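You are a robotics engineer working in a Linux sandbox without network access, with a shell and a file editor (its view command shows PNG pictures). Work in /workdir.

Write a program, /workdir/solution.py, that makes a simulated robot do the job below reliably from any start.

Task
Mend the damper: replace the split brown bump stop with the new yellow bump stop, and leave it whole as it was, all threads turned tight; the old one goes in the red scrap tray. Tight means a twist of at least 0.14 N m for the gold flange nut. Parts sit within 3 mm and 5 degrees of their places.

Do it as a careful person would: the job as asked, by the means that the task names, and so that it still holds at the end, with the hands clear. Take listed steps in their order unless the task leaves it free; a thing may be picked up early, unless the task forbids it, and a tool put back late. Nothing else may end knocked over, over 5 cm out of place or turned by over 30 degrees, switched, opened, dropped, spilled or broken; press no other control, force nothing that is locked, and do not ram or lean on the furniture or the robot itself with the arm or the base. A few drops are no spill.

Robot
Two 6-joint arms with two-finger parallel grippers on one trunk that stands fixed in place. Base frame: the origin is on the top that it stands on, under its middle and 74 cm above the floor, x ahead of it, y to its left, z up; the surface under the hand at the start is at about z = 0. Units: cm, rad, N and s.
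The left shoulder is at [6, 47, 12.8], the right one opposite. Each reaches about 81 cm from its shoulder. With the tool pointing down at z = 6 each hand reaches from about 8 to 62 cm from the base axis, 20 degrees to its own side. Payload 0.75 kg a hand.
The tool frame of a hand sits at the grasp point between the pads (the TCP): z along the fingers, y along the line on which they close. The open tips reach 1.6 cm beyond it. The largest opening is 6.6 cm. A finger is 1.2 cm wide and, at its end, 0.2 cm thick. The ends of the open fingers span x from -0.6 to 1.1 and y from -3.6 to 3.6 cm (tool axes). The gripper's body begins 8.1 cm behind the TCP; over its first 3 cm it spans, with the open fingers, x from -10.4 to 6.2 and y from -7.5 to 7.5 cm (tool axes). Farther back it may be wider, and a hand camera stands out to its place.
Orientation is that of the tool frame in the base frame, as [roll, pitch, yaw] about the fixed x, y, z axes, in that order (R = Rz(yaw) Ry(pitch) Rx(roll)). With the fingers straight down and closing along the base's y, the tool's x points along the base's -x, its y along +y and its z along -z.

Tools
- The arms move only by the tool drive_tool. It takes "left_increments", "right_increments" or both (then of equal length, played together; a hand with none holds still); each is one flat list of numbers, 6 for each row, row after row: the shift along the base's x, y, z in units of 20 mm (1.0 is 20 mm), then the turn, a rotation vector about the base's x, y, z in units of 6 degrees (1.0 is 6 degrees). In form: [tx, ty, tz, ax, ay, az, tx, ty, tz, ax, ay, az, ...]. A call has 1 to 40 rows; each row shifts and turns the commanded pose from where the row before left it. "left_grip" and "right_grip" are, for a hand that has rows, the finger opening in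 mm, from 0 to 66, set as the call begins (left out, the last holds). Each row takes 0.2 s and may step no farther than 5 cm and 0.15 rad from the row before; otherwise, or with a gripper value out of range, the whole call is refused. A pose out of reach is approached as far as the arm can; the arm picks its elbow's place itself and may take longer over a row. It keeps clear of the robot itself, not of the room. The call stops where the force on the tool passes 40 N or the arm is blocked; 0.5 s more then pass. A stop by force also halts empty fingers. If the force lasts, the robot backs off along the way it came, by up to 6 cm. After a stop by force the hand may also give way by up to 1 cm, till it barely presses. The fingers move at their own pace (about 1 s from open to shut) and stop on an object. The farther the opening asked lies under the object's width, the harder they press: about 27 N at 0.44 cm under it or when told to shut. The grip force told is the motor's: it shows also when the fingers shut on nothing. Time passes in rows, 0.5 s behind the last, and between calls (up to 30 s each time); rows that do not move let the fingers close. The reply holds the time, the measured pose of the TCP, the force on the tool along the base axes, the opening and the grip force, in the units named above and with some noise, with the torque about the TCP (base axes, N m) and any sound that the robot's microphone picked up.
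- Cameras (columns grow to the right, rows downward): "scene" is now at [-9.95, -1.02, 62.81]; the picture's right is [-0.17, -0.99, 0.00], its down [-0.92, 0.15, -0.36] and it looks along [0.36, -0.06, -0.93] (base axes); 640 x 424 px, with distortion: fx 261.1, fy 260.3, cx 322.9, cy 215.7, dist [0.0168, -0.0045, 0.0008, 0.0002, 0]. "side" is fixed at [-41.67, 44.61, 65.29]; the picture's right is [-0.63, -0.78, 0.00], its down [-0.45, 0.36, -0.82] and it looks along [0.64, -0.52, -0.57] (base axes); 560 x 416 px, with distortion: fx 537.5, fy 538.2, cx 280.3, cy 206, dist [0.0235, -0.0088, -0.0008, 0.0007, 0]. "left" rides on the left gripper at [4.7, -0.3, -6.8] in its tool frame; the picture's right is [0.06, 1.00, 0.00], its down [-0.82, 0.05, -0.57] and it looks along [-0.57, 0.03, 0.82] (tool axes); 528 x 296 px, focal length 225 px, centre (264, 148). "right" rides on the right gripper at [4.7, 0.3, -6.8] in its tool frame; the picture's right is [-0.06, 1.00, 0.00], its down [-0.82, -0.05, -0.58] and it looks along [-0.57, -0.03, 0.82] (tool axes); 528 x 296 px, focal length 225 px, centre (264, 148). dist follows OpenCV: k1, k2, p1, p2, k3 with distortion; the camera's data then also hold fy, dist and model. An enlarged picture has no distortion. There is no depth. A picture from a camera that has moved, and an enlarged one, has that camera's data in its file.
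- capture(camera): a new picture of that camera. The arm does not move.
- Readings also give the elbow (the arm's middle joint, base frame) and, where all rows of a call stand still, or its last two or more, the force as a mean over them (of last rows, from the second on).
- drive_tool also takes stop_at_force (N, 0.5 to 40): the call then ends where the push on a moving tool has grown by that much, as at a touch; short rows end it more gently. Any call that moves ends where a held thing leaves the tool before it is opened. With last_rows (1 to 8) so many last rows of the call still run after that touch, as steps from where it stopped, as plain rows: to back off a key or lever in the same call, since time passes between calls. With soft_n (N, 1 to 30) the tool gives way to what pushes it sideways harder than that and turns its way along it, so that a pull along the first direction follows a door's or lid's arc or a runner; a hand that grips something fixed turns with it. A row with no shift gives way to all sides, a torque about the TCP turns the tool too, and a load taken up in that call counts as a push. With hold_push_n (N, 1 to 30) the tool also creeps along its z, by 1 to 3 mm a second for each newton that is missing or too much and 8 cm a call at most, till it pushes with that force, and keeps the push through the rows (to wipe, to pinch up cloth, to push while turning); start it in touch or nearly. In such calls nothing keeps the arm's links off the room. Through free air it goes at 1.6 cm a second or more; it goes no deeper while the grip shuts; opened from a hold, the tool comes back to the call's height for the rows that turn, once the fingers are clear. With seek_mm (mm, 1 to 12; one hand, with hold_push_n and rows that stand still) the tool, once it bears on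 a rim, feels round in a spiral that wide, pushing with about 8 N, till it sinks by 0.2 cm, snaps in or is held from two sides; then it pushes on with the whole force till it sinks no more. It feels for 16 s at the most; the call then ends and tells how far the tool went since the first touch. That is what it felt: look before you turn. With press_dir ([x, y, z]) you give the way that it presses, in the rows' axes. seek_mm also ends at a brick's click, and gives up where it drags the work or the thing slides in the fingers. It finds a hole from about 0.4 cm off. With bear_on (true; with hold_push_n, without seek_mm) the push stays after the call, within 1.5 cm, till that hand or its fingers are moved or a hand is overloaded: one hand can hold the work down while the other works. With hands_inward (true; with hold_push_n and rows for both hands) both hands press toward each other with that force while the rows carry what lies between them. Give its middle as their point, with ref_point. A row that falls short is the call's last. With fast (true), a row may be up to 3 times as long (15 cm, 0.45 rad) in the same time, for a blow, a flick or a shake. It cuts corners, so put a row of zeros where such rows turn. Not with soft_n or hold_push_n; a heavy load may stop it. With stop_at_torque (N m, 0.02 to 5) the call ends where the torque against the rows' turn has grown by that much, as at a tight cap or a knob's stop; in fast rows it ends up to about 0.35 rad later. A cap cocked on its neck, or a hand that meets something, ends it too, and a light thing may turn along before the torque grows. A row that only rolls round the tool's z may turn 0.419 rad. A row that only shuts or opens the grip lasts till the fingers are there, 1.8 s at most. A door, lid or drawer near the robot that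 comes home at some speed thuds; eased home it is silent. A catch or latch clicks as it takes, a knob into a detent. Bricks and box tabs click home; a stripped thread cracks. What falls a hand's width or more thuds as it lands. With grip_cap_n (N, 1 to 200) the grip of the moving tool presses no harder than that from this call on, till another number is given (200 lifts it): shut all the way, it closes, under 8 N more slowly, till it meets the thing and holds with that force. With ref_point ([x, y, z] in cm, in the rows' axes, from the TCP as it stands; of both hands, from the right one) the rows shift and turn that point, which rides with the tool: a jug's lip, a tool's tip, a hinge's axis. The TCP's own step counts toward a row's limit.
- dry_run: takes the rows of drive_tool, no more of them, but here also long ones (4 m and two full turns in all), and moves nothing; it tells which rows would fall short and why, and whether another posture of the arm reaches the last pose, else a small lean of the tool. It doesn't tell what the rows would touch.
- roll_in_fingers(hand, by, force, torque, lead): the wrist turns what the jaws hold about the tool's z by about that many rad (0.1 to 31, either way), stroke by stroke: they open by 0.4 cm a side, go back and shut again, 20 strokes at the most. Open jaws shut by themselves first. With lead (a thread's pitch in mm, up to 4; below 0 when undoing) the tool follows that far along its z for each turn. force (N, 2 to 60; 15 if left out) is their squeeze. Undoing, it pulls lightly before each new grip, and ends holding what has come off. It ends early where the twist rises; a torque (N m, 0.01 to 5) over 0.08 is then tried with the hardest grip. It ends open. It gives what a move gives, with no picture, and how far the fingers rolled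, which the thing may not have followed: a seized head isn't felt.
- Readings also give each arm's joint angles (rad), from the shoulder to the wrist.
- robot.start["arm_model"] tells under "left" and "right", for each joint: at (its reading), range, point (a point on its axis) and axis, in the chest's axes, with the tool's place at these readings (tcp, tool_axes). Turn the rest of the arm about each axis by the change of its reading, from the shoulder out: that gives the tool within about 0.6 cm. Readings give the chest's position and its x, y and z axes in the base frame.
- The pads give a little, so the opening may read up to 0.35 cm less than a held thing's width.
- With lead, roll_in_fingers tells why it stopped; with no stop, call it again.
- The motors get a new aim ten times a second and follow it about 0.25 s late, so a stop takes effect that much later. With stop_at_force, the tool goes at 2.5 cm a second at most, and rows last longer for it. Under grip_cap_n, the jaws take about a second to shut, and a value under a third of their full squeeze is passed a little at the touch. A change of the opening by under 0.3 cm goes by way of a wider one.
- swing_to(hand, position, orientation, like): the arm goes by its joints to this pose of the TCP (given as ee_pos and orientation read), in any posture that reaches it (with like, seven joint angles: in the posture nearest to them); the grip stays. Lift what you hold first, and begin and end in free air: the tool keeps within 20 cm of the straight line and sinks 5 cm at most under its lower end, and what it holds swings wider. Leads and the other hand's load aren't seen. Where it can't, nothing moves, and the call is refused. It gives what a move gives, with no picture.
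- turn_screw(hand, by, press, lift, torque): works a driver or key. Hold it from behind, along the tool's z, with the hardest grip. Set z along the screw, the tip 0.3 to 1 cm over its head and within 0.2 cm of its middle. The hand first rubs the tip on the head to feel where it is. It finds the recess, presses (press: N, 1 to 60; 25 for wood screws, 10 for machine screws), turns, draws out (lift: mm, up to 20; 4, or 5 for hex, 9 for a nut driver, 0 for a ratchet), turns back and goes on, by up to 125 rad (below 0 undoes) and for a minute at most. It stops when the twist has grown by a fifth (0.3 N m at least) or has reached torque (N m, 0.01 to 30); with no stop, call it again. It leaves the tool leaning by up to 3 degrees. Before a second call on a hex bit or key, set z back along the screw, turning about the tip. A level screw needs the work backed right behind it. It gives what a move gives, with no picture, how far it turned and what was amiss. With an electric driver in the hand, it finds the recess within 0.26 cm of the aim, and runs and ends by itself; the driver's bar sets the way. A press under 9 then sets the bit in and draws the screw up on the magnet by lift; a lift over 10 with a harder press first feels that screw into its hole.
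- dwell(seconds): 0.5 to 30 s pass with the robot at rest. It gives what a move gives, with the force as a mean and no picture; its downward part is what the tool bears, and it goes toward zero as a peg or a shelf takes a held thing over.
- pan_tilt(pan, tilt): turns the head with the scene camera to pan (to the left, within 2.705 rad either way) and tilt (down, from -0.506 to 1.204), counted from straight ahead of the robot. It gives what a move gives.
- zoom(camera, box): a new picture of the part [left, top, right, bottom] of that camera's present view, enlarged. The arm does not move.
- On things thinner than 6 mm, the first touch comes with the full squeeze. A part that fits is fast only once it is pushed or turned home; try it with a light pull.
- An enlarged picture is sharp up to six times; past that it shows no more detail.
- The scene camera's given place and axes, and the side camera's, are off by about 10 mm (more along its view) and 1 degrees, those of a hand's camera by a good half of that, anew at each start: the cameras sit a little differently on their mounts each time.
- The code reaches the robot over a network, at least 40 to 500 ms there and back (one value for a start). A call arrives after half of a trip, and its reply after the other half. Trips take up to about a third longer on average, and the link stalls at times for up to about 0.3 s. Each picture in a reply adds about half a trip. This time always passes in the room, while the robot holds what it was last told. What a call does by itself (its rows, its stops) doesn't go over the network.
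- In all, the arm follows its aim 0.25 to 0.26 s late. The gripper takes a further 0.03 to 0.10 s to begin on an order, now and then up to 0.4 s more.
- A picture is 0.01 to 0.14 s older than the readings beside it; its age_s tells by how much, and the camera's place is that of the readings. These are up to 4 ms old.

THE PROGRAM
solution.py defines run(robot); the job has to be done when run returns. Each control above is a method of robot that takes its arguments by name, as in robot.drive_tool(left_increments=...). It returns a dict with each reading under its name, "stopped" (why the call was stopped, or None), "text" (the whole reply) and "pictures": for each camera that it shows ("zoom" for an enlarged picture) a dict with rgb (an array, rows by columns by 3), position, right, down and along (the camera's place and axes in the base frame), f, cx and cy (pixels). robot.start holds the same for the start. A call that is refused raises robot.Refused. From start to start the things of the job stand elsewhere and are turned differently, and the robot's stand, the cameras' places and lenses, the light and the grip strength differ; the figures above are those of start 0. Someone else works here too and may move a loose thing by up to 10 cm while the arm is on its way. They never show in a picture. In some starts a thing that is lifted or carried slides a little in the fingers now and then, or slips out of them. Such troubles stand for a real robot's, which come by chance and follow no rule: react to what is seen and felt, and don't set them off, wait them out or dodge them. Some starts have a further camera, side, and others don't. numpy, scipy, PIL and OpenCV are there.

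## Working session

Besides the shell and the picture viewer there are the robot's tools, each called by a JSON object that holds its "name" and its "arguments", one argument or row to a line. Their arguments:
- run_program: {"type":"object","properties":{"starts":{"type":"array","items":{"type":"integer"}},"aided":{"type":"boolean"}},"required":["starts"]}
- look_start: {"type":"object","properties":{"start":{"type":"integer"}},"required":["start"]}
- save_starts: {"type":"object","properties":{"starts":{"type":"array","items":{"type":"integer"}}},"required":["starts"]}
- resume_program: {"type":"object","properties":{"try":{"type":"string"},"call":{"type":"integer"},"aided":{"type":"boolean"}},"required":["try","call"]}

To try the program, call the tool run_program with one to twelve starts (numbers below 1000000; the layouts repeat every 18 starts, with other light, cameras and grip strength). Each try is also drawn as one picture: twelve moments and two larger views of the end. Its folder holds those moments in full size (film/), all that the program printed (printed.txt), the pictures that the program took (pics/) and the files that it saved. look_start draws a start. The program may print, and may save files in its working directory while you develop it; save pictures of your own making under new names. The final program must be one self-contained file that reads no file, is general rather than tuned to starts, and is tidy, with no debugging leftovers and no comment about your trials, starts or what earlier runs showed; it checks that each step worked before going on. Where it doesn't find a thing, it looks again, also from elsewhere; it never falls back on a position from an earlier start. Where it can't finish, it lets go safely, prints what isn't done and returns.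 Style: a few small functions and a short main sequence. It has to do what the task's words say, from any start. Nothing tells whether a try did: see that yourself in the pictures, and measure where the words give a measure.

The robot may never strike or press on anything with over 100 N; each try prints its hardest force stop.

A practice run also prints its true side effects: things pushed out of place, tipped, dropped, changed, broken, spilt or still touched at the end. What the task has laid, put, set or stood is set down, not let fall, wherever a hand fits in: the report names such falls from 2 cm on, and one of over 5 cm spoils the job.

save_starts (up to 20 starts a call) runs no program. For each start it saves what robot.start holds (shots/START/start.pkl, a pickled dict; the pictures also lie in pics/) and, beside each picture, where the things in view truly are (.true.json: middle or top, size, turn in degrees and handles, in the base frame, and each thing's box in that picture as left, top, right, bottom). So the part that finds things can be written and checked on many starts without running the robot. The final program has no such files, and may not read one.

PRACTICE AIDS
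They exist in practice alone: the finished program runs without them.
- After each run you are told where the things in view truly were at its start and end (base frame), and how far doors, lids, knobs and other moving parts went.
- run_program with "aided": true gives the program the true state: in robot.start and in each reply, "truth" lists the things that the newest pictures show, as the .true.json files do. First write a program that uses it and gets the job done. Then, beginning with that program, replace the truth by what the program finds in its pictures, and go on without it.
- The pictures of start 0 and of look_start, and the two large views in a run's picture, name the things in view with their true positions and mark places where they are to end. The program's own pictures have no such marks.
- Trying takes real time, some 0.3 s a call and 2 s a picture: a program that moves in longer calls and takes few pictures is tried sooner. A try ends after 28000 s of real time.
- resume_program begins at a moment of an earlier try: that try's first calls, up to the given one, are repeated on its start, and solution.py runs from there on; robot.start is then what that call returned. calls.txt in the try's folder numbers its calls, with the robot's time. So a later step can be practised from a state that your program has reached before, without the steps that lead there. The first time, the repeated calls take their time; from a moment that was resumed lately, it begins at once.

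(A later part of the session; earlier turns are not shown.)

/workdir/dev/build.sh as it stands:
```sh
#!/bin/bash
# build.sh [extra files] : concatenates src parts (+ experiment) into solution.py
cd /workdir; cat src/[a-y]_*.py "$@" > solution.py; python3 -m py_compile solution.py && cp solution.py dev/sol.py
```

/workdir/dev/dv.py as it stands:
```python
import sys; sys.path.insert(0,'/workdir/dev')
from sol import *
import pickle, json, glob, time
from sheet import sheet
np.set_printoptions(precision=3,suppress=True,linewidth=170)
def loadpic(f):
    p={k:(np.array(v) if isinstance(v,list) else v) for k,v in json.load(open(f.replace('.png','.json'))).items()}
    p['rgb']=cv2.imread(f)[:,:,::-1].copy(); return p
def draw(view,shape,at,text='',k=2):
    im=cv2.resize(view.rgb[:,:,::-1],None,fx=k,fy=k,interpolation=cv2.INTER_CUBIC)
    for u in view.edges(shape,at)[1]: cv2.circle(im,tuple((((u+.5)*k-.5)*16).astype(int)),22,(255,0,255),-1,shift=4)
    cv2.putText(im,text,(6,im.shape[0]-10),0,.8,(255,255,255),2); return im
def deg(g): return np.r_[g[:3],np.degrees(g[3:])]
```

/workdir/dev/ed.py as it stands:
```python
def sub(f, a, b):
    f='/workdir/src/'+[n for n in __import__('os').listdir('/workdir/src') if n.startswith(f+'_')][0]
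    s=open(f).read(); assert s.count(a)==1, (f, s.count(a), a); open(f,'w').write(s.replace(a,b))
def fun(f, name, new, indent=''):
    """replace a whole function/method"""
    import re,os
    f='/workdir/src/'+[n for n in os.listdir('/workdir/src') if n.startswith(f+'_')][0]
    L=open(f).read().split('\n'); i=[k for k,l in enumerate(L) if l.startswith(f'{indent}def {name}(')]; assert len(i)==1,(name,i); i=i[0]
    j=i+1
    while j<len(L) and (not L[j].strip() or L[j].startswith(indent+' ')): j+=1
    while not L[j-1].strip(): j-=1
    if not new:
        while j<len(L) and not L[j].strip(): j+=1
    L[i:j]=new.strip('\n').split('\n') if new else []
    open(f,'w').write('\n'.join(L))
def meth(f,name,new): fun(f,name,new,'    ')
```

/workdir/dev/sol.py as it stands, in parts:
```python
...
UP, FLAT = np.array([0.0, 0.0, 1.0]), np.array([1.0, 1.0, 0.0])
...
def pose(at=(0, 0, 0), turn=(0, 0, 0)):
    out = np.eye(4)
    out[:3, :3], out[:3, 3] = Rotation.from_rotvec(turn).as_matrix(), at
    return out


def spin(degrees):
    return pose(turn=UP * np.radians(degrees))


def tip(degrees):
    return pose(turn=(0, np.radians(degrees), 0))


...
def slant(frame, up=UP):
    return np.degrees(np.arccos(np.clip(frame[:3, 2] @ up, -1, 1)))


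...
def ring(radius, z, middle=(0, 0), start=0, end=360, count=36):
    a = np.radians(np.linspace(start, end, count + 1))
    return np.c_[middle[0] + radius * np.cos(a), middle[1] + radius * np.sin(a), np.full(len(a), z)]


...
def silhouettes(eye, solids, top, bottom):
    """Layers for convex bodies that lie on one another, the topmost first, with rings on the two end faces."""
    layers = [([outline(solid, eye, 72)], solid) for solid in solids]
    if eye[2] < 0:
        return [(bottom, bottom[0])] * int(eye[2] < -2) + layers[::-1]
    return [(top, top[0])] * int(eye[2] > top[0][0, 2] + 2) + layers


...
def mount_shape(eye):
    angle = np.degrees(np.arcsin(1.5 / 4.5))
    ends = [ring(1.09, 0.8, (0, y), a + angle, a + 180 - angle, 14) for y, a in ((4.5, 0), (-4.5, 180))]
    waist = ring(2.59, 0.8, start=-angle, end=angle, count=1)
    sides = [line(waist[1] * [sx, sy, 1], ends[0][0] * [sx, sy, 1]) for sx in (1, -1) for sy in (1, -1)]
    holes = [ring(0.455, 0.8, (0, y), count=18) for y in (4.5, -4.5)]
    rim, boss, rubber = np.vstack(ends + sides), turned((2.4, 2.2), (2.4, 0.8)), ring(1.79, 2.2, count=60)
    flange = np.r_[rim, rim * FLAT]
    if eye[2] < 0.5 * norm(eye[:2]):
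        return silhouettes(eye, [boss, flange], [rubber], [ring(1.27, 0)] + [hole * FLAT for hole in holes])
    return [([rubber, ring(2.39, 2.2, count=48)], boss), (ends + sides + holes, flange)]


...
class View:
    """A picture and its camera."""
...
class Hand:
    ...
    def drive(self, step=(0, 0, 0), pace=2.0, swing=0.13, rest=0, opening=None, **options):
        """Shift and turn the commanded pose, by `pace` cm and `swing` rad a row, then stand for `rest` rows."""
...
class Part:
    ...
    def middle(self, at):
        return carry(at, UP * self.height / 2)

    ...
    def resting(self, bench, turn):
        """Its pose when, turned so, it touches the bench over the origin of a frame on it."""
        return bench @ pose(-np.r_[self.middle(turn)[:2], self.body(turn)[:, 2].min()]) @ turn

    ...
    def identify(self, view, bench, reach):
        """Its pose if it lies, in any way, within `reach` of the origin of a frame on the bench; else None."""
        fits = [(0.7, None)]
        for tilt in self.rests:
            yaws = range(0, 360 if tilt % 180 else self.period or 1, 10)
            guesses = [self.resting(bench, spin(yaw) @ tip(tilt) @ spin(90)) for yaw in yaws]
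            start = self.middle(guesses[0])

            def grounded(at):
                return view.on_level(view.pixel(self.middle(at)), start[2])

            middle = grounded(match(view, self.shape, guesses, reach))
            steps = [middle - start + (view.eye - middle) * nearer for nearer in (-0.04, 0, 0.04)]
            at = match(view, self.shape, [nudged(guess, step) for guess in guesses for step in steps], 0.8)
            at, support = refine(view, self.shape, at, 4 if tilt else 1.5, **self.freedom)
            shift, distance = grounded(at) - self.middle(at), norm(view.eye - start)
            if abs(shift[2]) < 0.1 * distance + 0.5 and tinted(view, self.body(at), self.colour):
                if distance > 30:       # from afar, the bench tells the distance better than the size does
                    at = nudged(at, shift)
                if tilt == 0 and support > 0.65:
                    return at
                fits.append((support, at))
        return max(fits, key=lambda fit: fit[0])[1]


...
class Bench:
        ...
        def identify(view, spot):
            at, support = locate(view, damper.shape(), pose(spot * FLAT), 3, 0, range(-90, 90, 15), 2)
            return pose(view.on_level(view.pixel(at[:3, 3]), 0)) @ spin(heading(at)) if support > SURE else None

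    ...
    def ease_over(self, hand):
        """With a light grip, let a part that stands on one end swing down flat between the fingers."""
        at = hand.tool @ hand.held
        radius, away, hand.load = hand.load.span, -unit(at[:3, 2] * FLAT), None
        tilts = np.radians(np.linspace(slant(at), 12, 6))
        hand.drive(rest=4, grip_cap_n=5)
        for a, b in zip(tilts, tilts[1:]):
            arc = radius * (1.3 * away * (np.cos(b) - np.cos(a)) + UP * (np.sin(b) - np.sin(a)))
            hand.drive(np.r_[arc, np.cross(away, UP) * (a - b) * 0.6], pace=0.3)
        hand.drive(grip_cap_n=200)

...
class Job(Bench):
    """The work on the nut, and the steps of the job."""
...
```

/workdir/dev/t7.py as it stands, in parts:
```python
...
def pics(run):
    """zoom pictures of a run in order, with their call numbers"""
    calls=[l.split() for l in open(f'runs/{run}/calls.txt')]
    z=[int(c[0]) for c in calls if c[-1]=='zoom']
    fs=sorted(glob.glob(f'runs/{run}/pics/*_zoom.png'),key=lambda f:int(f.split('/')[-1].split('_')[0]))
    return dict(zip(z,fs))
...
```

View /workdir/pics/a.png

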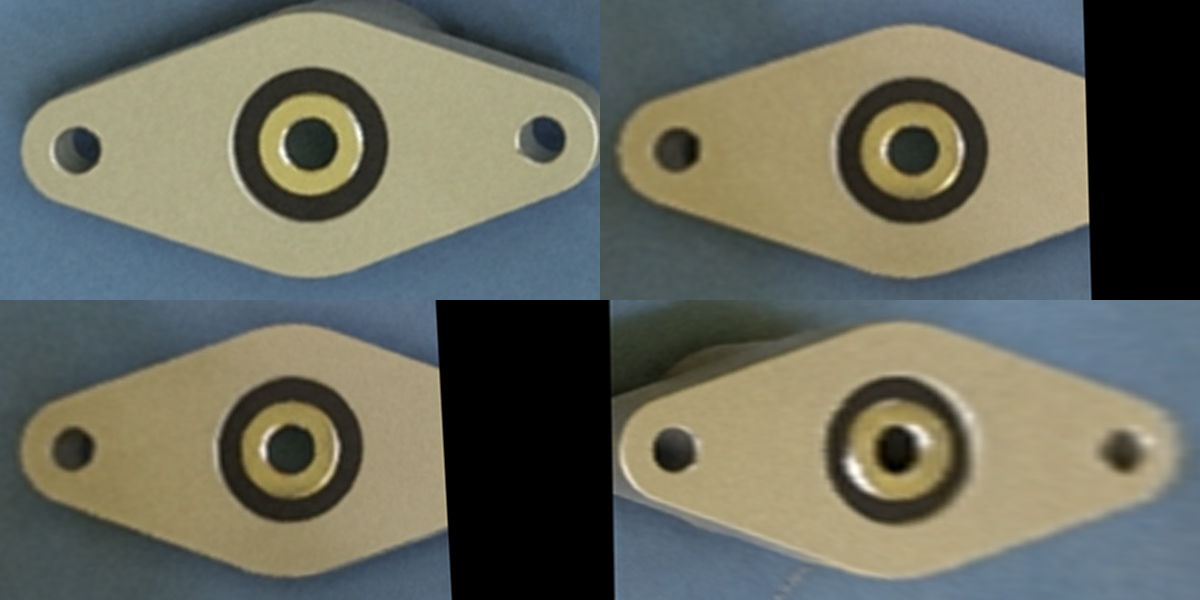

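```bash
cd /workdir && cat > /tmp/e1.py <<'EOF'
import sys; sys.path.insert(0,'dev')
from ed import *
sub('b',"""        return silhouettes(eye, [boss, flange], [rubber], [ring(1.27, 0)] + [hole * FLAT for hole in holes])
""","""        underside = [ring(1.47, 0), ring(1.02, 0)] + [hole * FLAT for hole in holes]
        return silhouettes(eye, [boss, flange], [rubber], underside)
""")
sub('g',"""            hand.drive(np.r_[arc, np.cross(away, UP) * (a - b) * 0.6], pace=0.3)
""","""            if hand.drive(np.r_[arc, np.cross(away, UP) * (a - b) * 0.6], pace=0.3):
                break
""")
EOF
python3 /tmp/e1.py; dev/build.sh; cat > dev/t18.py <<'EOF'
from t7 import *
import sol
job=Job(R); ims=[]
_r=sol.refine
def rf(*a,**k):
    at,s=_r(*a,**k); print(f'  {slant(at):.0f}:{s:.2f}',end=''); return at,s
sol.refine=rf
for run,part,ks,xy in (('026_start14',job.mount,(180,194,198,213,220,243),(22.5,2)),('026_start12',job.nut,(434,439,443,445,448,467,470,473,475,493,495,497),(-4.3,-16.6)),('026_start14',job.nut,(429,434,437,456,460),(5,-17.4))):
    p=pics(run)
    for k in ks:
        if k not in p: print('no',k); continue
        v=View(loadpic(p[k])); at=part.identify(v,pose((*xy,0)),3)
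        print(' ->',k,None if at is None else (part.middle(at).round(1),round(slant(at)),round(np.degrees(np.arctan2(at[1,2],at[0,2])))))
        ims.append(draw(v,part.shape,at if at is not None else pose((0,0,-999)),'',1))
ims=[cv2.resize(i,(340,200)) for i in ims]; ims+=[ims[0]*0]*(-len(ims)%4)
cv2.imwrite('pics/a.png',np.vstack([np.hstack(ims[i:i+4]) for i in range(0,len(ims),4)]))
EOF
python3 dev/t18.py
```

```text
  1:0.54  180:0.97 -> 180 (array([21.3,  2.2,  1. ]), 180, -18)
  0:0.38  178:0.54 -> 194 None
  1:0.40  178:0.96 -> 198 (array([22.9,  2.3,  0.8]), 178, 20)
  1:0.47  179:0.64 -> 213 None
  1:0.42  179:0.97 -> 220 (array([22.8,  2.3,  0.8]), 179, 15)
  1:0.38  179:0.96 -> 243 (array([22.8,  2.3,  0.7]), 179, 12)
  0:0.49  103:0.85  180:0.71 -> 434 (array([ -3.5, -16.8,   1. ]), 103, -109)
  0:0.50  102:0.76  179:0.41 -> 439 (array([ -4.8, -15.9,   1.2]), 102, -108)
  0:0.27  105:0.79  180:0.30 -> 443 (array([ -5. , -16.3,   1.1]), 105, -106)
  0:0.24  105:0.78  180:0.34 -> 445 (array([ -4.9, -16.5,   1.1]), 105, -106)
  0:0.27  103:0.70  180:0.27 -> 448 (array([ -4.9, -16.4,   1. ]), 103, -106)
  0:0.51  104:0.89  180:0.46 -> 467 (array([ -4.9, -15.8,   1. ]), 104, -108)
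  0:0.31  104:0.67  180:0.28 -> 470 None
  0:0.33  103:0.70  180:0.34 -> 473 (array([ -4.9, -16.1,   0.7]), 103, -109)
  0:0.34  106:0.89  179:0.41 -> 475 (array([ -4.6, -16.1,   1.2]), 106, -107)
  0:0.45  103:0.77  180:0.39 -> 493 (array([ -4.8, -15.8,   1.1]), 103, -108)
  0:0.36  103:0.74  180:0.24 -> 495 (array([ -5.1, -15.9,   0.1]), 103, -109)
  0:0.25  103:0.66  179:0.28 -> 497 None
  0:0.32  102:0.70  180:0.38 -> 429 (array([  4.6, -17.4,   0.9]), 102, 148)
  0:0.60  101:0.76  178:0.62 -> 434 (array([  5.1, -16.5,   1.2]), 101, 151)
  0:0.48  106:0.54  175:0.59 -> 437 None
  0:0.57  99:0.87  177:0.69 -> 456 (array([  6.4, -18.4,   1. ]), 99, 152)
  0:0.45  108:0.68  177:0.71 -> 460 (array([  5.4, -16.6,   0.9]), 177, 24)
```

View /workdir/pics/a.png

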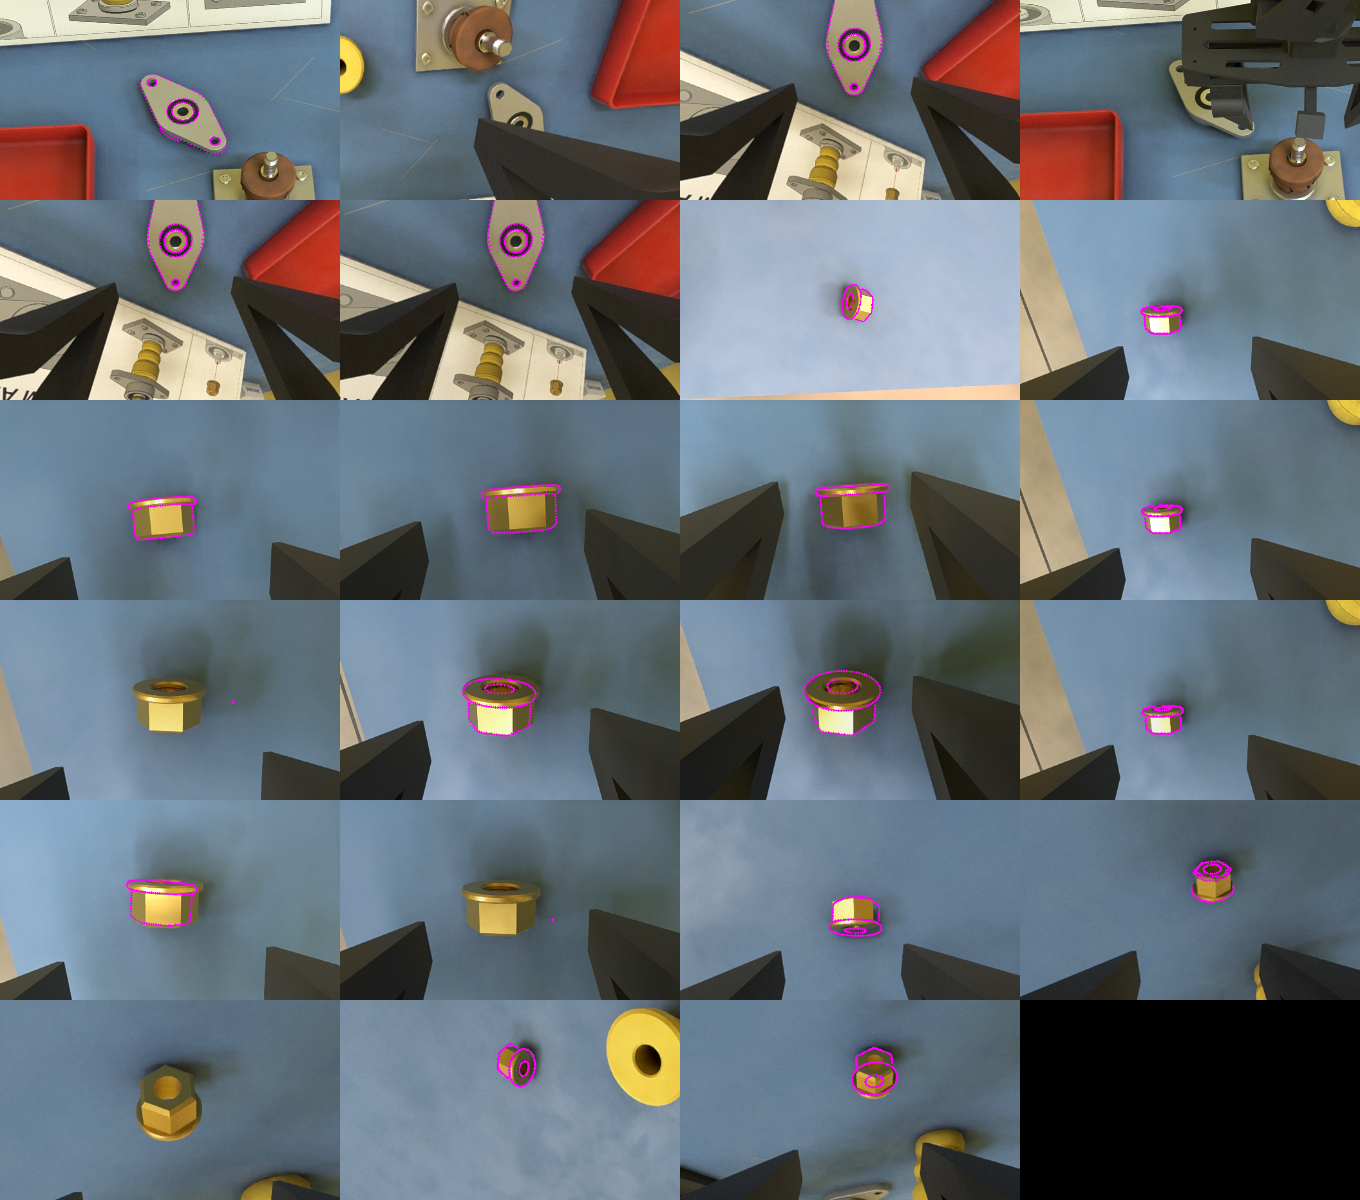

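```bash
cd /workdir && cat > /tmp/e1.py <<'EOF'
import sys; sys.path.insert(0,'dev')
from ed import *
sub('f',"""            guesses = [self.resting(bench, spin(yaw) @ tip(tilt) @ spin(90)) for yaw in yaws]
""","""            rolls = (0, self.period / 2) if self.period and tilt % 180 else (0,)
            guesses = [self.resting(bench, spin(yaw) @ tip(tilt) @ spin(roll)) for yaw in yaws for roll in rolls]
""")
EOF
python3 /tmp/e1.py; dev/build.sh; OMP_NUM_THREADS=1 python3 dev/t18.py | tail -17 & OMP_NUM_THREADS=1 python3 dev/t7.py | cut -c1-150 | tail -15; wait; dev/build.sh dev/trace.py
```

```text
   0:0.40 z0.2   80:0.88 z2.5   174:0.42 z8.3  -> 020_start4/pics/234_zoom.png yellow stop (array([ -6. , -11.4,   2.2]), 80) 1.4s
   1:0.42 z4.5   80:0.78 z-0.9   176:0.32 z3.0  -> 020_start7/pics/206_zoom.png yellow stop (array([ 9.3, -2.5,  2.2]), 80) 1.5s
   0:0.51 z3.8   77:0.81 z3.4   178:0.39 z1.4  -> 020_start7/pics/223_zoom.png yellow stop (array([11.5,  0.9,  2.2]), 77) 1.0s
   0:0.48 z2.4   78:0.90 z2.6   178:0.30 z2.6  -> 020_start7/pics/237_zoom.png yellow stop (array([ 9.5, -0.7,  2.2]), 78) 0.9s
   1:0.92 z2.7  -> 020_start4/pics/205_zoom.png yellow stop (array([  1.1, -14.3,   2.7]), 1) 0.2s
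   0:0.93 z2.9  -> 020_start4/pics/199_zoom.png yellow stop (array([  0.7, -11.7,   2.8]), 0) 0.2s
   0:0.81 z-4.3   81:0.41 z-0.9   174:0.69 z3.7  -> 020_start4/pics/247_zoom.png yellow stop None 1.0s
   1:1.00 z-0.9  -> 020_start9/pics/275_zoom.png mount (array([ 17.3, -25.1,   1.2]), 1) 0.4s
   1:0.41 z-1.5   177:0.47 z-1.7  -> 020_start9/pics/273_zoom.png mount None 1.0s
   0:0.76 z1.3  -> 020_start11/pics/296_zoom.png nut (array([ 13.3, -12.5,   1.3]), 0) 0.3s
   1:0.93 z0.3  -> 020_start10/pics/217_zoom.png brown stop (array([19.3, 12.9,  2.8]), 1) 0.3s
   3:0.85 z2.8  -> 020_start10/pics/221_zoom.png brown stop (array([23.9, 14.2,  2.8]), 3) 0.2s
   3:1.00 z2.7  -> 020_start9/pics/256_zoom.png mount (array([ 12.8, -26.8,   2.7]), 3) 0.3s
   1:0.53 z2.6   179:0.86 z0.9  -> 015_start0/pics/323_zoom.png mount (array([26.1,  1. ,  0.9]), 179) 0.6s
   0:0.35 z-0.8   179:0.86 z0.9  -> 015_start0/pics/322_zoom.png mount (array([26.1,  1. ,  0.9]), 179) 0.6s
  0:0.46  103:0.83  179:0.68 -> 434 (array([ -3.6, -16.8,   1.1]), 103, -109)
  0:0.49  102:0.80  180:0.40 -> 439 (array([ -4.8, -15.8,   1.1]), 102, -109)
  0:0.29  105:0.79  179:0.29 -> 443 (array([ -5. , -16.3,   1.1]), 105, -106)
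  0:0.25  105:0.78  179:0.26 -> 445 (array([ -4.9, -16.4,   1.1]), 105, -106)
  0:0.34  102:0.85  180:0.30 -> 448 (array([ -4.9, -16.3,   0.3]), 102, -107)
  0:0.53  103:0.79  180:0.46 -> 467 (array([ -4.8, -15.8,   1.2]), 103, -109)
  0:0.31  103:0.71  180:0.30 -> 470 (array([ -4.9, -15.9,   0.6]), 103, -108)
  0:0.33  102:0.72  180:0.33 -> 473 (array([ -4.9, -16.1,   0.6]), 102, -108)
  0:0.31  104:0.73  179:0.36 -> 475 (array([ -4.7, -16.3,   0.5]), 104, -103)
  0:0.45  104:0.86  180:0.43 -> 493 (array([ -4.8, -15.8,   1.2]), 104, -107)
  0:0.28  103:0.74  180:0.23 -> 495 (array([ -5.1, -15.8,  -0. ]), 103, -109)
  0:0.30  103:0.64  180:0.30 -> 497 None
  0:0.31  100:0.80  180:0.40 -> 429 (array([  4.6, -17.5,   0.3]), 100, 151)
  0:0.59  99:0.98  178:0.64 -> 434 (array([  5.1, -16.4,   1.2]), 99, 152)
  0:0.45  98:0.95  176:0.53 -> 437 (array([  5.1, -16.4,   1.1]), 98, 152)
  0:0.54  99:0.95  177:0.70 -> 456 (array([  6.4, -18.4,   1.1]), 99, 152)
  0:0.45  99:0.90  177:0.71 -> 460 (array([  5.1, -16.4,   1.2]), 99, 151)
```

{"name": "run_program", "arguments": {
  "starts": [18,19,20,21,22,23,24,25,26,27,28,29]
}}

```text
start 18: the program ran to its end; ended at 592 s after 396 calls; force stops 0; side effects: none; picture: runs/027_start18/film.png
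truly, at the start (base frame, cm): yellow bump stop middle [25.5, -19.5, 2.8], turned -28.0 degrees; top mount middle [18.0, 0.0, 9.2], turned -90.0 degrees; gold flange nut middle [18.0, 0.0, 10.9], turned -90.0 degrees; split brown bump stop middle [18.0, 0.0, 4.6], turned -90.0 degrees; scrap top [19.5, 24.0, 0.4], turned -90.0 degrees; leaflet middle [45.5, -11.2, 13.3], turned -74.0 degrees; red scrap tray middle [19.5, 24.0, 1.8], turned -90.0 degrees
truly, at the end (base frame, cm): yellow bump stop middle [18.0, 0.0, 4.6], turned -33.0 degrees; top mount middle [18.0, 0.0, 9.2], turned 90.0 degrees; gold flange nut middle [18.0, 0.0, 10.9], turned 17.0 degrees; split brown bump stop middle [18.6, 25.9, 3.2], turned -108.0 degrees; scrap top [19.5, 24.0, 0.4], turned -90.0 degrees; red scrap tray middle [19.5, 24.0, 1.8], turned -90.0 degrees; leaflet middle [45.5, -11.2, 13.3], turned -74.0 degrees; carton of spacers middle [50.5, 52.0, 2.1], turned -83.0 degrees; carton of bushes middle [59.5, 43.0, 1.8], turned -92.0 degrees; carton of split pins middle [59.0, -42.0, 1.5], turned -94.0 degrees

start 19: the program ran to its end; ended at 652 s after 458 calls; force stops 0; side effects: none; picture: runs/027_start19/film.png
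truly, at the start (base frame, cm): yellow bump stop middle [16.5, -20.5, 2.8], turned -179.0 degrees; top mount middle [18.0, -10.0, 9.2], turned -90.0 degrees; gold flange nut middle [18.0, -10.0, 10.9], turned -90.0 degrees; split brown bump stop middle [18.0, -10.0, 4.6], turned -90.0 degrees; scrap top [19.5, 14.0, 0.4], turned -90.0 degrees; leaflet middle [38.6, -1.2, 13.3], turned -89.0 degrees; red scrap tray middle [19.5, 14.0, 1.8], turned -90.0 degrees; carton of split pins middle [59.0, -52.0, 1.5], turned -94.0 degrees
truly, at the end (base frame, cm): yellow bump stop middle [18.0, -10.0, 4.6], turned -174.0 degrees; top mount middle [18.0, -10.0, 9.2], turned -90.0 degrees; gold flange nut middle [18.0, -10.0, 10.9], turned 12.0 degrees; split brown bump stop middle [19.5, 15.5, 3.2], turned -28.0 degrees; scrap top [19.5, 13.9, 0.4], turned -90.0 degrees; red scrap tray middle [19.5, 13.9, 1.8], turned -90.0 degrees; leaflet middle [38.6, -1.2, 13.3], turned -89.0 degrees; carton of spacers middle [50.5, 42.0, 2.1], turned -83.0 degrees; carton of bushes middle [59.5, 33.0, 1.8], turned -92.0 degrees
lay_aside: the nut is not where it should be
screw_on: the nut is not where it should be

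start 20: the program ran to its end; ended at 556 s after 365 calls; force stops 0; side effects: none; picture: runs/027_start20/film.png
truly, at the start (base frame, cm): yellow bump stop middle [27.3, -6.1, 2.8], turned 126.0 degrees; top mount middle [18.0, -10.0, 9.2], turned -90.0 degrees; gold flange nut middle [18.0, -10.0, 10.9], turned -90.0 degrees; split brown bump stop middle [18.0, -10.0, 4.6], turned -90.0 degrees; scrap top [19.5, 14.0, 0.4], turned -90.0 degrees; leaflet middle [50.0, -8.7, 13.3], turned -88.0 degrees; red scrap tray middle [19.5, 14.0, 1.8], turned -90.0 degrees
truly, at the end (base frame, cm): yellow bump stop middle [18.0, -10.0, 4.6], turned 103.0 degrees; top mount middle [18.0, -10.0, 9.2], turned -90.0 degrees; gold flange nut middle [18.0, -10.0, 10.9], turned 14.0 degrees; split brown bump stop middle [18.1, 11.8, 3.2], turned -49.0 degrees; scrap top [19.6, 13.9, 0.4], turned -90.0 degrees; red scrap tray middle [19.6, 13.9, 1.8], turned -90.0 degrees; leaflet middle [50.0, -8.7, 13.3], turned -88.0 degrees; carton of spacers middle [50.5, 42.0, 2.1], turned -83.0 degrees; carton of bushes middle [59.5, 33.0, 1.8], turned -92.0 degrees
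refit: the yellow stop slipped out of the fingers
screw_on: the nut is not where it should be

start 21: the program ran to its end; ended at 725 s after 489 calls; force stops 0; side effects: none; picture: runs/027_start21/film.png
truly, at the start (base frame, cm): yellow bump stop middle [3.7, -24.2, 2.8], turned -179.0 degrees; top mount middle [23.0, -5.0, 9.2], turned -90.0 degrees; gold flange nut middle [23.0, -5.0, 10.9], turned -90.0 degrees; split brown bump stop middle [23.0, -5.0, 4.6], turned -90.0 degrees; scrap top [24.5, 19.0, 0.4], turned -90.0 degrees; red scrap tray middle [24.5, 19.0, 1.8], turned -90.0 degrees; leaflet middle [55.7, -0.2, 13.3], turned -83.0 degrees
truly, at the end (base frame, cm): yellow bump stop middle [23.0, -5.0, 4.6], turned -160.0 degrees; top mount middle [23.0, -5.0, 9.2], turned -91.0 degrees; gold flange nut middle [23.0, -5.0, 10.9], turned 68.0 degrees; split brown bump stop middle [22.8, 17.1, 3.2], turned -58.0 degrees; scrap top [24.5, 19.0, 0.4], turned -90.0 degrees; red scrap tray middle [24.5, 19.0, 1.8], turned -90.0 degrees; leaflet middle [55.7, -0.2, 13.3], turned -83.0 degrees; carton of spacers middle [55.5, 47.0, 2.1], turned -83.0 degrees
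refit: the yellow stop slipped out of the fingers

start 22: the program ran to its end; ended at 578 s after 396 calls; force stops 0; side effects: none; picture: runs/027_start22/film.png
truly, at the start (base frame, cm): yellow bump stop middle [0.1, -13.2, 2.8], turned -63.0 degrees; top mount middle [18.0, -10.0, 9.2], turned -90.0 degrees; gold flange nut middle [18.0, -10.0, 10.9], turned -90.0 degrees; split brown bump stop middle [18.0, -10.0, 4.6], turned -90.0 degrees; scrap top [19.5, 14.0, 0.4], turned -90.0 degrees; carton of spacers middle [50.5, 42.0, 2.1], turned -83.0 degrees; leaflet middle [52.2, -6.8, 13.3], turned -91.0 degrees; carton of gaiters middle [59.0, 44.0, 1.5], turned -87.0 degrees; carton of bushes middle [59.5, 33.0, 1.8], turned -92.0 degrees
truly, at the end (base frame, cm): yellow bump stop middle [18.0, -10.0, 4.6], turned -19.0 degrees; top mount middle [18.0, -10.0, 9.2], turned -91.0 degrees; gold flange nut middle [18.0, -10.0, 10.9], turned 12.0 degrees; split brown bump stop middle [19.6, 14.4, 3.2], turned -45.0 degrees; scrap top [19.5, 14.0, 0.4], turned -90.0 degrees; red scrap tray middle [19.5, 14.0, 1.8], turned -90.0 degrees; leaflet middle [52.2, -6.8, 13.3], turned -91.0 degrees; carton of spacers middle [50.5, 42.0, 2.1], turned -83.0 degrees; carton of bushes middle [59.5, 33.0, 1.8], turned -92.0 degrees

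start 23: the program ran to its end; ended at 558 s after 378 calls; force stops 0; side effects: none; picture: runs/027_start23/film.png
truly, at the start (base frame, cm): yellow bump stop middle [23.3, 4.6, 2.8], turned -135.0 degrees; top mount middle [23.0, -5.0, 9.2], turned -90.0 degrees; gold flange nut middle [23.0, -5.0, 10.9], turned -90.0 degrees; split brown bump stop middle [23.0, -5.0, 4.6], turned -90.0 degrees; scrap top [24.5, 19.0, 0.4], turned -90.0 degrees; red scrap tray middle [24.5, 19.0, 1.8], turned -90.0 degrees; leaflet middle [54.3, 5.7, 13.3], turned -73.0 degrees
truly, at the end (base frame, cm): yellow bump stop middle [23.0, -4.9, 4.6], turned 161.0 degrees; top mount middle [23.0, -5.0, 9.2], turned -91.0 degrees; gold flange nut middle [23.0, -5.0, 10.9], turned 71.0 degrees; split brown bump stop middle [23.7, 19.0, 3.2], turned -46.0 degrees; scrap top [24.5, 19.0, 0.4], turned -90.0 degrees; red scrap tray middle [24.5, 19.0, 1.8], turned -90.0 degrees; leaflet middle [54.3, 5.7, 13.3], turned -73.0 degrees; carton of spacers middle [55.5, 47.0, 2.1], turned -83.0 degrees

start 24: the program ran to its end; ended at 562 s after 366 calls; force stops 0; side effects: none; picture: runs/027_start24/film.png
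truly, at the start (base frame, cm): yellow bump stop middle [26.8, -18.0, 2.8], turned -48.0 degrees; top mount middle [23.0, -10.0, 9.2], turned -90.0 degrees; gold flange nut middle [23.0, -10.0, 10.9], turned -90.0 degrees; split brown bump stop middle [23.0, -10.0, 4.6], turned -90.0 degrees; scrap top [24.5, 14.0, 0.4], turned -90.0 degrees; red scrap tray middle [24.5, 14.0, 1.8], turned -90.0 degrees; leaflet middle [49.1, -1.8, 13.3], turned -100.0 degrees
truly, at the end (base frame, cm): yellow bump stop middle [23.0, -10.0, 4.6], turned -17.0 degrees; top mount middle [23.0, -10.0, 9.2], turned -90.0 degrees; gold flange nut middle [23.0, -10.0, 10.9], turned 68.0 degrees; split brown bump stop middle [24.2, 14.3, 3.2], turned -47.0 degrees; scrap top [24.6, 13.9, 0.4], turned -90.0 degrees; red scrap tray middle [24.6, 13.9, 1.8], turned -90.0 degrees; leaflet middle [49.1, -1.8, 13.3], turned -100.0 degrees; carton of spacers middle [55.5, 42.0, 2.1], turned -83.0 degrees

start 25: the program ran to its end; ended at 684 s after 420 calls; force stops 0; side effects: none; picture: runs/027_start25/film.png
truly, at the start (base frame, cm): yellow bump stop middle [8.3, -9.6, 2.8], turned 75.0 degrees; top mount middle [18.0, -5.0, 9.2], turned -90.0 degrees; gold flange nut middle [18.0, -5.0, 10.9], turned -90.0 degrees; split brown bump stop middle [18.0, -5.0, 4.6], turned -90.0 degrees; scrap top [19.5, 19.0, 0.4], turned -90.0 degrees; leaflet middle [46.2, 7.5, 13.3], turned -90.0 degrees; red scrap tray middle [19.5, 19.0, 1.8], turned -90.0 degrees; carton of bushes middle [59.5, 38.0, 1.8], turned -92.0 degrees
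truly, at the end (base frame, cm): yellow bump stop middle [18.0, -5.0, 4.6], turned 97.0 degrees; top mount middle [18.0, -5.0, 9.2], turned -91.0 degrees; gold flange nut middle [18.0, -5.0, 10.9], turned 16.0 degrees; split brown bump stop middle [19.2, 18.4, 3.2], turned -93.0 degrees; scrap top [19.5, 19.0, 0.4], turned -90.0 degrees; red scrap tray middle [19.5, 19.0, 1.8], turned -90.0 degrees; leaflet middle [46.2, 7.5, 13.3], turned -90.0 degrees; carton of spacers middle [50.5, 47.0, 2.1], turned -83.0 degrees; carton of bushes middle [59.5, 38.0, 1.8], turned -92.0 degrees

start 26: the program ran to its end; ended at 926 s after 519 calls; force stops 0; side effects: none; picture: runs/027_start26/film.png
truly, at the start (base frame, cm): yellow bump stop middle [26.0, -14.5, 2.8], turned 147.0 degrees; top mount middle [23.0, -5.0, 9.2], turned -90.0 degrees; gold flange nut middle [23.0, -5.0, 10.9], turned -90.0 degrees; split brown bump stop middle [23.0, -5.0, 4.6], turned -90.0 degrees; scrap top [24.5, 19.0, 0.4], turned -90.0 degrees; leaflet middle [44.7, -2.7, 13.3], turned -93.0 degrees; red scrap tray middle [24.5, 19.0, 1.8], turned -90.0 degrees
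truly, at the end (base frame, cm): yellow bump stop middle [23.0, -5.0, 4.6], turned 134.0 degrees; top mount middle [23.0, -5.0, 9.2], turned -91.0 degrees; gold flange nut middle [23.0, -5.0, 10.9], turned -65.0 degrees; split brown bump stop middle [23.9, 18.8, 3.2], turned -70.0 degrees; scrap top [24.6, 18.9, 0.4], turned -90.0 degrees; red scrap tray middle [24.6, 18.9, 1.8], turned -90.0 degrees; leaflet middle [44.7, -2.7, 13.3], turned -93.0 degrees; carton of spacers middle [55.5, 47.0, 2.1], turned -83.0 degrees
refit: the mount slipped out of the fingers
refit: the mount slipped out of the fingers
screw_on: the nut has not caught the thread

start 27: the program ran to its end; ended at 1020 s after 616 calls; force stops 0; side effects: none; picture: runs/027_start27/film.png
truly, at the start (base frame, cm): yellow bump stop middle [23.4, -17.3, 2.8], turned 62.0 degrees; top mount middle [18.0, -10.0, 9.2], turned -90.0 degrees; gold flange nut middle [18.0, -10.0, 10.9], turned -90.0 degrees; split brown bump stop middle [18.0, -10.0, 4.6], turned -90.0 degrees; scrap top [19.5, 14.0, 0.4], turned -90.0 degrees; carton of spacers middle [50.5, 42.0, 2.1], turned -83.0 degrees; leaflet middle [47.0, -5.9, 13.3], turned -98.0 degrees; carton of gaiters middle [59.0, 44.0, 1.5], turned -87.0 degrees; carton of bushes middle [59.5, 33.0, 1.8], turned -92.0 degrees; red scrap tray middle [19.5, 14.0, 1.8], turned -90.0 degrees
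truly, at the end (base frame, cm): yellow bump stop middle [18.0, -10.0, 4.6], turned 70.0 degrees; top mount middle [18.0, -10.0, 9.2], turned -92.0 degrees; gold flange nut middle [18.0, -10.0, 10.9], turned 65.0 degrees; split brown bump stop middle [17.0, 14.1, 3.2], turned -49.0 degrees; scrap top [19.6, 13.9, 0.4], turned -90.0 degrees; red scrap tray middle [19.6, 13.9, 1.8], turned -90.0 degrees; leaflet middle [47.0, -5.9, 13.3], turned -98.0 degrees; carton of spacers middle [50.5, 42.0, 2.1], turned -83.0 degrees; carton of bushes middle [59.5, 33.0, 1.8], turned -92.0 degrees
screw_on: the right hand does not see the damper
screw_on: the right hand does not see the damper
screw_on: the right hand does not see the damper
screw_on: the right hand does not see the damper
screw_on: the right hand does not see the damper
screw_on: the nut is not on its seat
Not done: screw on (nut)

start 28: the program ran to its end; ended at 590 s after 381 calls; force stops 0; side effects: none; picture: runs/027_start28/film.png
truly, at the start (base frame, cm): yellow bump stop middle [10.4, -15.0, 2.8], turned 145.0 degrees; top mount middle [23.0, -10.0, 9.2], turned -90.0 degrees; gold flange nut middle [23.0, -10.0, 10.9], turned -90.0 degrees; split brown bump stop middle [23.0, -10.0, 4.6], turned -90.0 degrees; scrap top [24.5, 14.0, 0.4], turned -90.0 degrees; leaflet middle [48.4, 0.3, 13.3], turned -92.0 degrees; red scrap tray middle [24.5, 14.0, 1.8], turned -90.0 degrees; carton of split pins middle [64.0, -52.0, 1.5], turned -94.0 degrees
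truly, at the end (base frame, cm): yellow bump stop middle [23.0, -10.0, 4.6], turned 123.0 degrees; top mount middle [23.0, -10.0, 9.2], turned -91.0 degrees; gold flange nut middle [23.0, -10.0, 10.9], turned 9.0 degrees; split brown bump stop middle [20.6, 12.4, 3.2], turned -44.0 degrees; scrap top [24.6, 14.0, 0.4], turned -90.0 degrees; red scrap tray middle [24.6, 14.0, 1.8], turned -90.0 degrees; leaflet middle [48.4, 0.3, 13.3], turned -92.0 degrees; carton of spacers middle [55.5, 42.0, 2.1], turned -83.0 degrees

start 29: the program ran to its end; ended at 1326 s after 959 calls; force stops 0; side effects: none; picture: runs/027_start29/film.png
truly, at the start (base frame, cm): yellow bump stop middle [30.7, -11.2, 2.8], turned 124.0 degrees; top mount middle [23.0, 0.0, 9.2], turned -90.0 degrees; gold flange nut middle [23.0, 0.0, 10.9], turned -90.0 degrees; split brown bump stop middle [23.0, 0.0, 4.6], turned -90.0 degrees; scrap top [24.5, 24.0, 0.4], turned -90.0 degrees; leaflet middle [50.3, -4.1, 13.3], turned -93.0 degrees; red scrap tray middle [24.5, 24.0, 1.8], turned -90.0 degrees
truly, at the end (base frame, cm): yellow bump stop middle [23.0, 0.0, 4.6], turned 117.0 degrees; top mount middle [23.0, 0.0, 9.2], turned 5.0 degrees; gold flange nut middle [23.0, 0.0, 11.6], turned -35.0 degrees; split brown bump stop middle [23.3, 24.6, 3.2], turned -92.0 degrees; scrap top [24.5, 24.0, 0.4], turned -90.0 degrees; red scrap tray middle [24.5, 24.0, 1.8], turned -90.0 degrees; leaflet middle [50.3, -4.1, 13.3], turned -93.0 degrees
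screw_on: the mount has turned with the nut
screw_on: the right hand does not see the damper
screw_on: the right hand does not see the damper
screw_on: the right hand does not see the damper
screw_on: the right hand does not see the damper
screw_on: the right hand does not see the damper
Not done: screw on (nut)
```

```bash
cd /workdir; awk '/> screw_on/{n++} n>=1' runs/027_start29/trace.txt | grep -v "   fit\|choose_\|step" | sed 's/ \+/ /g' | cut -c1-150 | head -120
```

```text
[309 397s] > screw_on nut
[309 397s] > fetch right nut
[309 397s] > lift right nut
[314 405s] survey right nut [ 18.21 -14.84 0.52] h48 s3 {}
[323 414s] close_on nut 1.61 25.4 [-0.08 0.07 -2. 0.19 -0.03 60.22]
[323 414s] > put_on right nut
[326 419s] check_load True [-0.06 0.06 -1.93 0.17 -0.07 60.09]
[331 424s] check_load True [ 0.13 0.17 -2.04 0.22 -0.18 59.31]
[339 430s] check_load True [ 0.17 0.16 -1.96 0.24 -0.23 59.17]
[341 433s] press 0.84 z 13.77 [1.2 2.1 6.5] [ 0.05 0.04 11.38 1.29 0.1 -64.31]
[343 436s] press 0.01 z 13.76 [-0.7 -5.1 6.1] [ -0.02 0.02 11.28 1.15 0.11 -64.17]
[344 436s] > start_nut 
[345 440s] stroke 0.044 [ 0.5 0.2 11.5] open 1.61
[346 442s] press 0.02 z 13.55 [-0.9 0.4 -3.6] [ 0.13 0.07 11.1 -0.32 -0.32 -36.58]
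[346 442s] > tighten 
[353 451s] inspect right nut 11.19 -35.7
[354 453s] grip_nut 11.19 -36 open 1.64 25.5 q7 -2.34 
[355 464s] stroke 0.055 [ 5.9 16.4 -1.9] open 1.61
[363 473s] inspect right nut 11.07 -1.9
[368 478s] inspect right nut 11.01 -1.4
[372 481s] inspect right nut 10.99 -0.9
[373 483s] grip_nut 10.99 -1 open 1.61 25.5 q7 -2.94 
[374 490s] STOP stopped in row 25 (right hand): the held thing left the tool; the commanded pose is now the measured one [27.17, 23.3, 26.64] [22.81, 
[374 490s] stroke 0.002 [-0.9 -0.5 -1.1] open 0.0
[375 492s] stroke 0.021 [-1.8 -3. -2.1] open 0.0
[380 497s] inspect right nut 10.92 -4.7
[381 500s] grip_nut 10.92 -5 open 1.61 24.9 q7 -2.9 
[382 511s] STOP stopped in row 35 (right hand): the held thing left the tool; the commanded pose is now the measured one [27.17, 23.3, 26.64] [22.61, 
[382 511s] stroke 0.016 [-0.1 -2.4 -1.5] open 0.0
[383 514s] stroke -0.023 [2.6 4.9 4.8] open 0.0
[392 522s] inspect right nut 10.82 -35.5
[401 530s] inspect right nut 10.88 -35.5
[409 536s] inspect right nut 10.87 -35.3
[410 539s] grip_nut 10.87 -35 open 1.64 25.0 q7 -2.35 
[411 542s] STOP stopped in row 6 (right hand): the torque grew by the amount asked; the commanded pose is now the measured one [27.17, 23.3, 26.64] [2
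[411 542s] stroke -0.036 [ 0.1 -1. 0.2] open 1.64
[412 543s] stroke 0.004 [-1.2 -4.2 -0.2] open 1.64
[420 550s] inspect right nut 10.83 -4.1
[421 553s] grip_nut 10.83 -4 open 1.64 24.8 q7 -2.91 
[422 560s] STOP stopped in row 20 (right hand): the held thing left the tool; the commanded pose is now the measured one [27.17, 23.3, 26.64] [22.81, 
[422 560s] stroke 0.022 [-1.9 -3.3 -1.6] open 0.0
[423 562s] stroke 0.002 [-2.2 -3.3 -1.2] open 0.0
[431 569s] inspect right nut 10.77 -23.9
[439 576s] inspect right nut 10.81 -24.0
[440 578s] grip_nut 10.81 -24 open 1.61 25.2 q7 -2.54 
[441 589s] stroke 0.032 [ 0.7 -0.2 2.8] open 1.64
[445 595s] inspect right nut 10.73 -9.1
[451 601s] inspect right nut 10.66 -10.3
[452 603s] grip_nut 10.66 -10 open 1.61 25.0 q7 -2.82 
[453 607s] STOP stopped in row 9 (right hand): the torque grew by the amount asked; the commanded pose is now the measured one [27.17, 23.3, 26.64] [2
[453 607s] stroke -0.008 [-0.1 -1.2 -0.2] open 1.64
[578 811s] inspect right nut 10.54 -98.8
[580 813s] inspect right nut 10.58 -97.7
[581 815s] grip_nut 10.58 -98 open 1.64 25.0 q7 -2.3 
[582 819s] STOP stopped in row 10 (right hand): the torque grew by the amount asked; the commanded pose is now the measured on [27.17, 23.3, 26.64] [2
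[582 819s] stroke -0.008 [-0.6 -2.2 -0.2] open 1.64
[695 1002s] inspect right nut 10.57 -153.2
[703 1009s] inspect right nut 10.54 -152.5
[708 1013s] inspect right nut 10.54 -152.3
[709 1016s] grip_nut 10.54 -152 open 1.61 25.1 q7 -2.43 
[710 1020s] STOP stopped in row 13 (right hand): the torque grew by the amount asked; the commanded pose is now the measured on [27.17, 23.3, 26.64] [
[710 1020s] stroke -0.084 [-0.4 -1.9 0.4] open 1.64
[724 1040s] inspect right mount 8.0 94.6
[725 1040s] inspect right nut 10.5 101.8
[725 1040s] TROUBLE in screw_on nut the mount has turned with the nut
[725 1040s] > draw_back 
[736 1056s] inspect right nut 10.49 -18.1
[736 1056s] recheck right nut ['nut', 'mount', 'yellow stop'] {}
[736 1056s] > screw_on nut
[736 1056s] > over_nut 
[742 1062s] inspect right nut 10.49 -18.4
[752 1073s] inspect right nut 10.42 -16.5
[756 1076s] inspect right nut 10.43 -16.2
[757 1078s] grip_nut 10.43 -16 open 1.64 25.0 q7 2.55 
[758 1082s] stroke -0.025 [ 0.7 0.2 -2.4] open 1.64
[763 1088s] inspect right mount 8.0 94.5
[763 1088s] > straighten mount
[770 1094s] TROUBLE in inspect right mount the right hand does not see the damper
[770 1094s] TROUBLE in straighten mount the right hand does not see the damper
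[770 1094s] TROUBLE in screw_on nut the right hand does not see the damper
[770 1094s] > draw_back 
[781 1110s] inspect right nut 10.59 -3.5
[781 1110s] recheck right nut ['nut', 'mount', 'yellow stop'] {}
[781 1110s] > screw_on nut
[781 1110s] > over_nut 
[790 1119s] inspect right nut 10.63 -3.8
[800 1129s] inspect right nut 10.59 -4.1
[808 1136s] inspect right nut 10.57 -3.5
[809 1138s] grip_nut 10.57 -4 open 1.61 24.8 q7 2.32 
[810 1142s] stroke -0.053 [-2.9 -1.8 0.3] open 1.61
[816 1149s] inspect right mount 8.0 94.7
[816 1149s] > straighten mount
[823 1156s] TROUBLE in inspect right mount the right hand does not see the damper
[823 1156s] TROUBLE in straighten mount the right hand does not see the damper
[823 1156s] TROUBLE in screw_on nut the right hand does not see the damper
[823 1156s] > draw_back 
[833 1171s] inspect right nut 10.73 -4.5
[833 1171s] recheck right nut ['nut', 'mount', 'yellow stop'] {}
[833 1171s] > screw_on nut
[833 1171s] > over_nut 
[839 1177s] inspect right nut 10.75 -4.9
[849 1187s] inspect right nut 10.7 -5.5
[855 1192s] inspect right nut 10.71 -5.4
[856 1194s] grip_nut 10.71 -5 open 1.61 25.1 q7 2.35 
[857 1198s] stroke -0.034 [-2.3 -7. 0.5] open 1.61
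[862 1204s] inspect right mount 8.0 94.7
[862 1204s] > straighten mount
[868 1210s] TROUBLE in inspect right mount the right hand does not see the damper
[868 1210s] TROUBLE in straighten mount the right hand does not see the damper
[868 1210s] TROUBLE in screw_on nut the right hand does not see the damper
[868 1210s] > draw_back 
[878 1225s] inspect right nut 10.88 -3.3
[878 1225s] recheck right nut ['nut', 'mount', 'yellow stop'] {}
[878 1225s] > screw_on nut
[878 1225s] > over_nut 
[887 1234s] inspect right nut 10.86 -3.9
[892 1240s] inspect right nut 10.82 -5.1
[898 1245s] inspect right nut 10.82 -4.3
[899 1248s] grip_nut 10.82 -4 open 1.61 25.1 q7 2.34 
[900 1251s] stroke -0.003 [-2.4 -7.2 0.9] open 1.61
```

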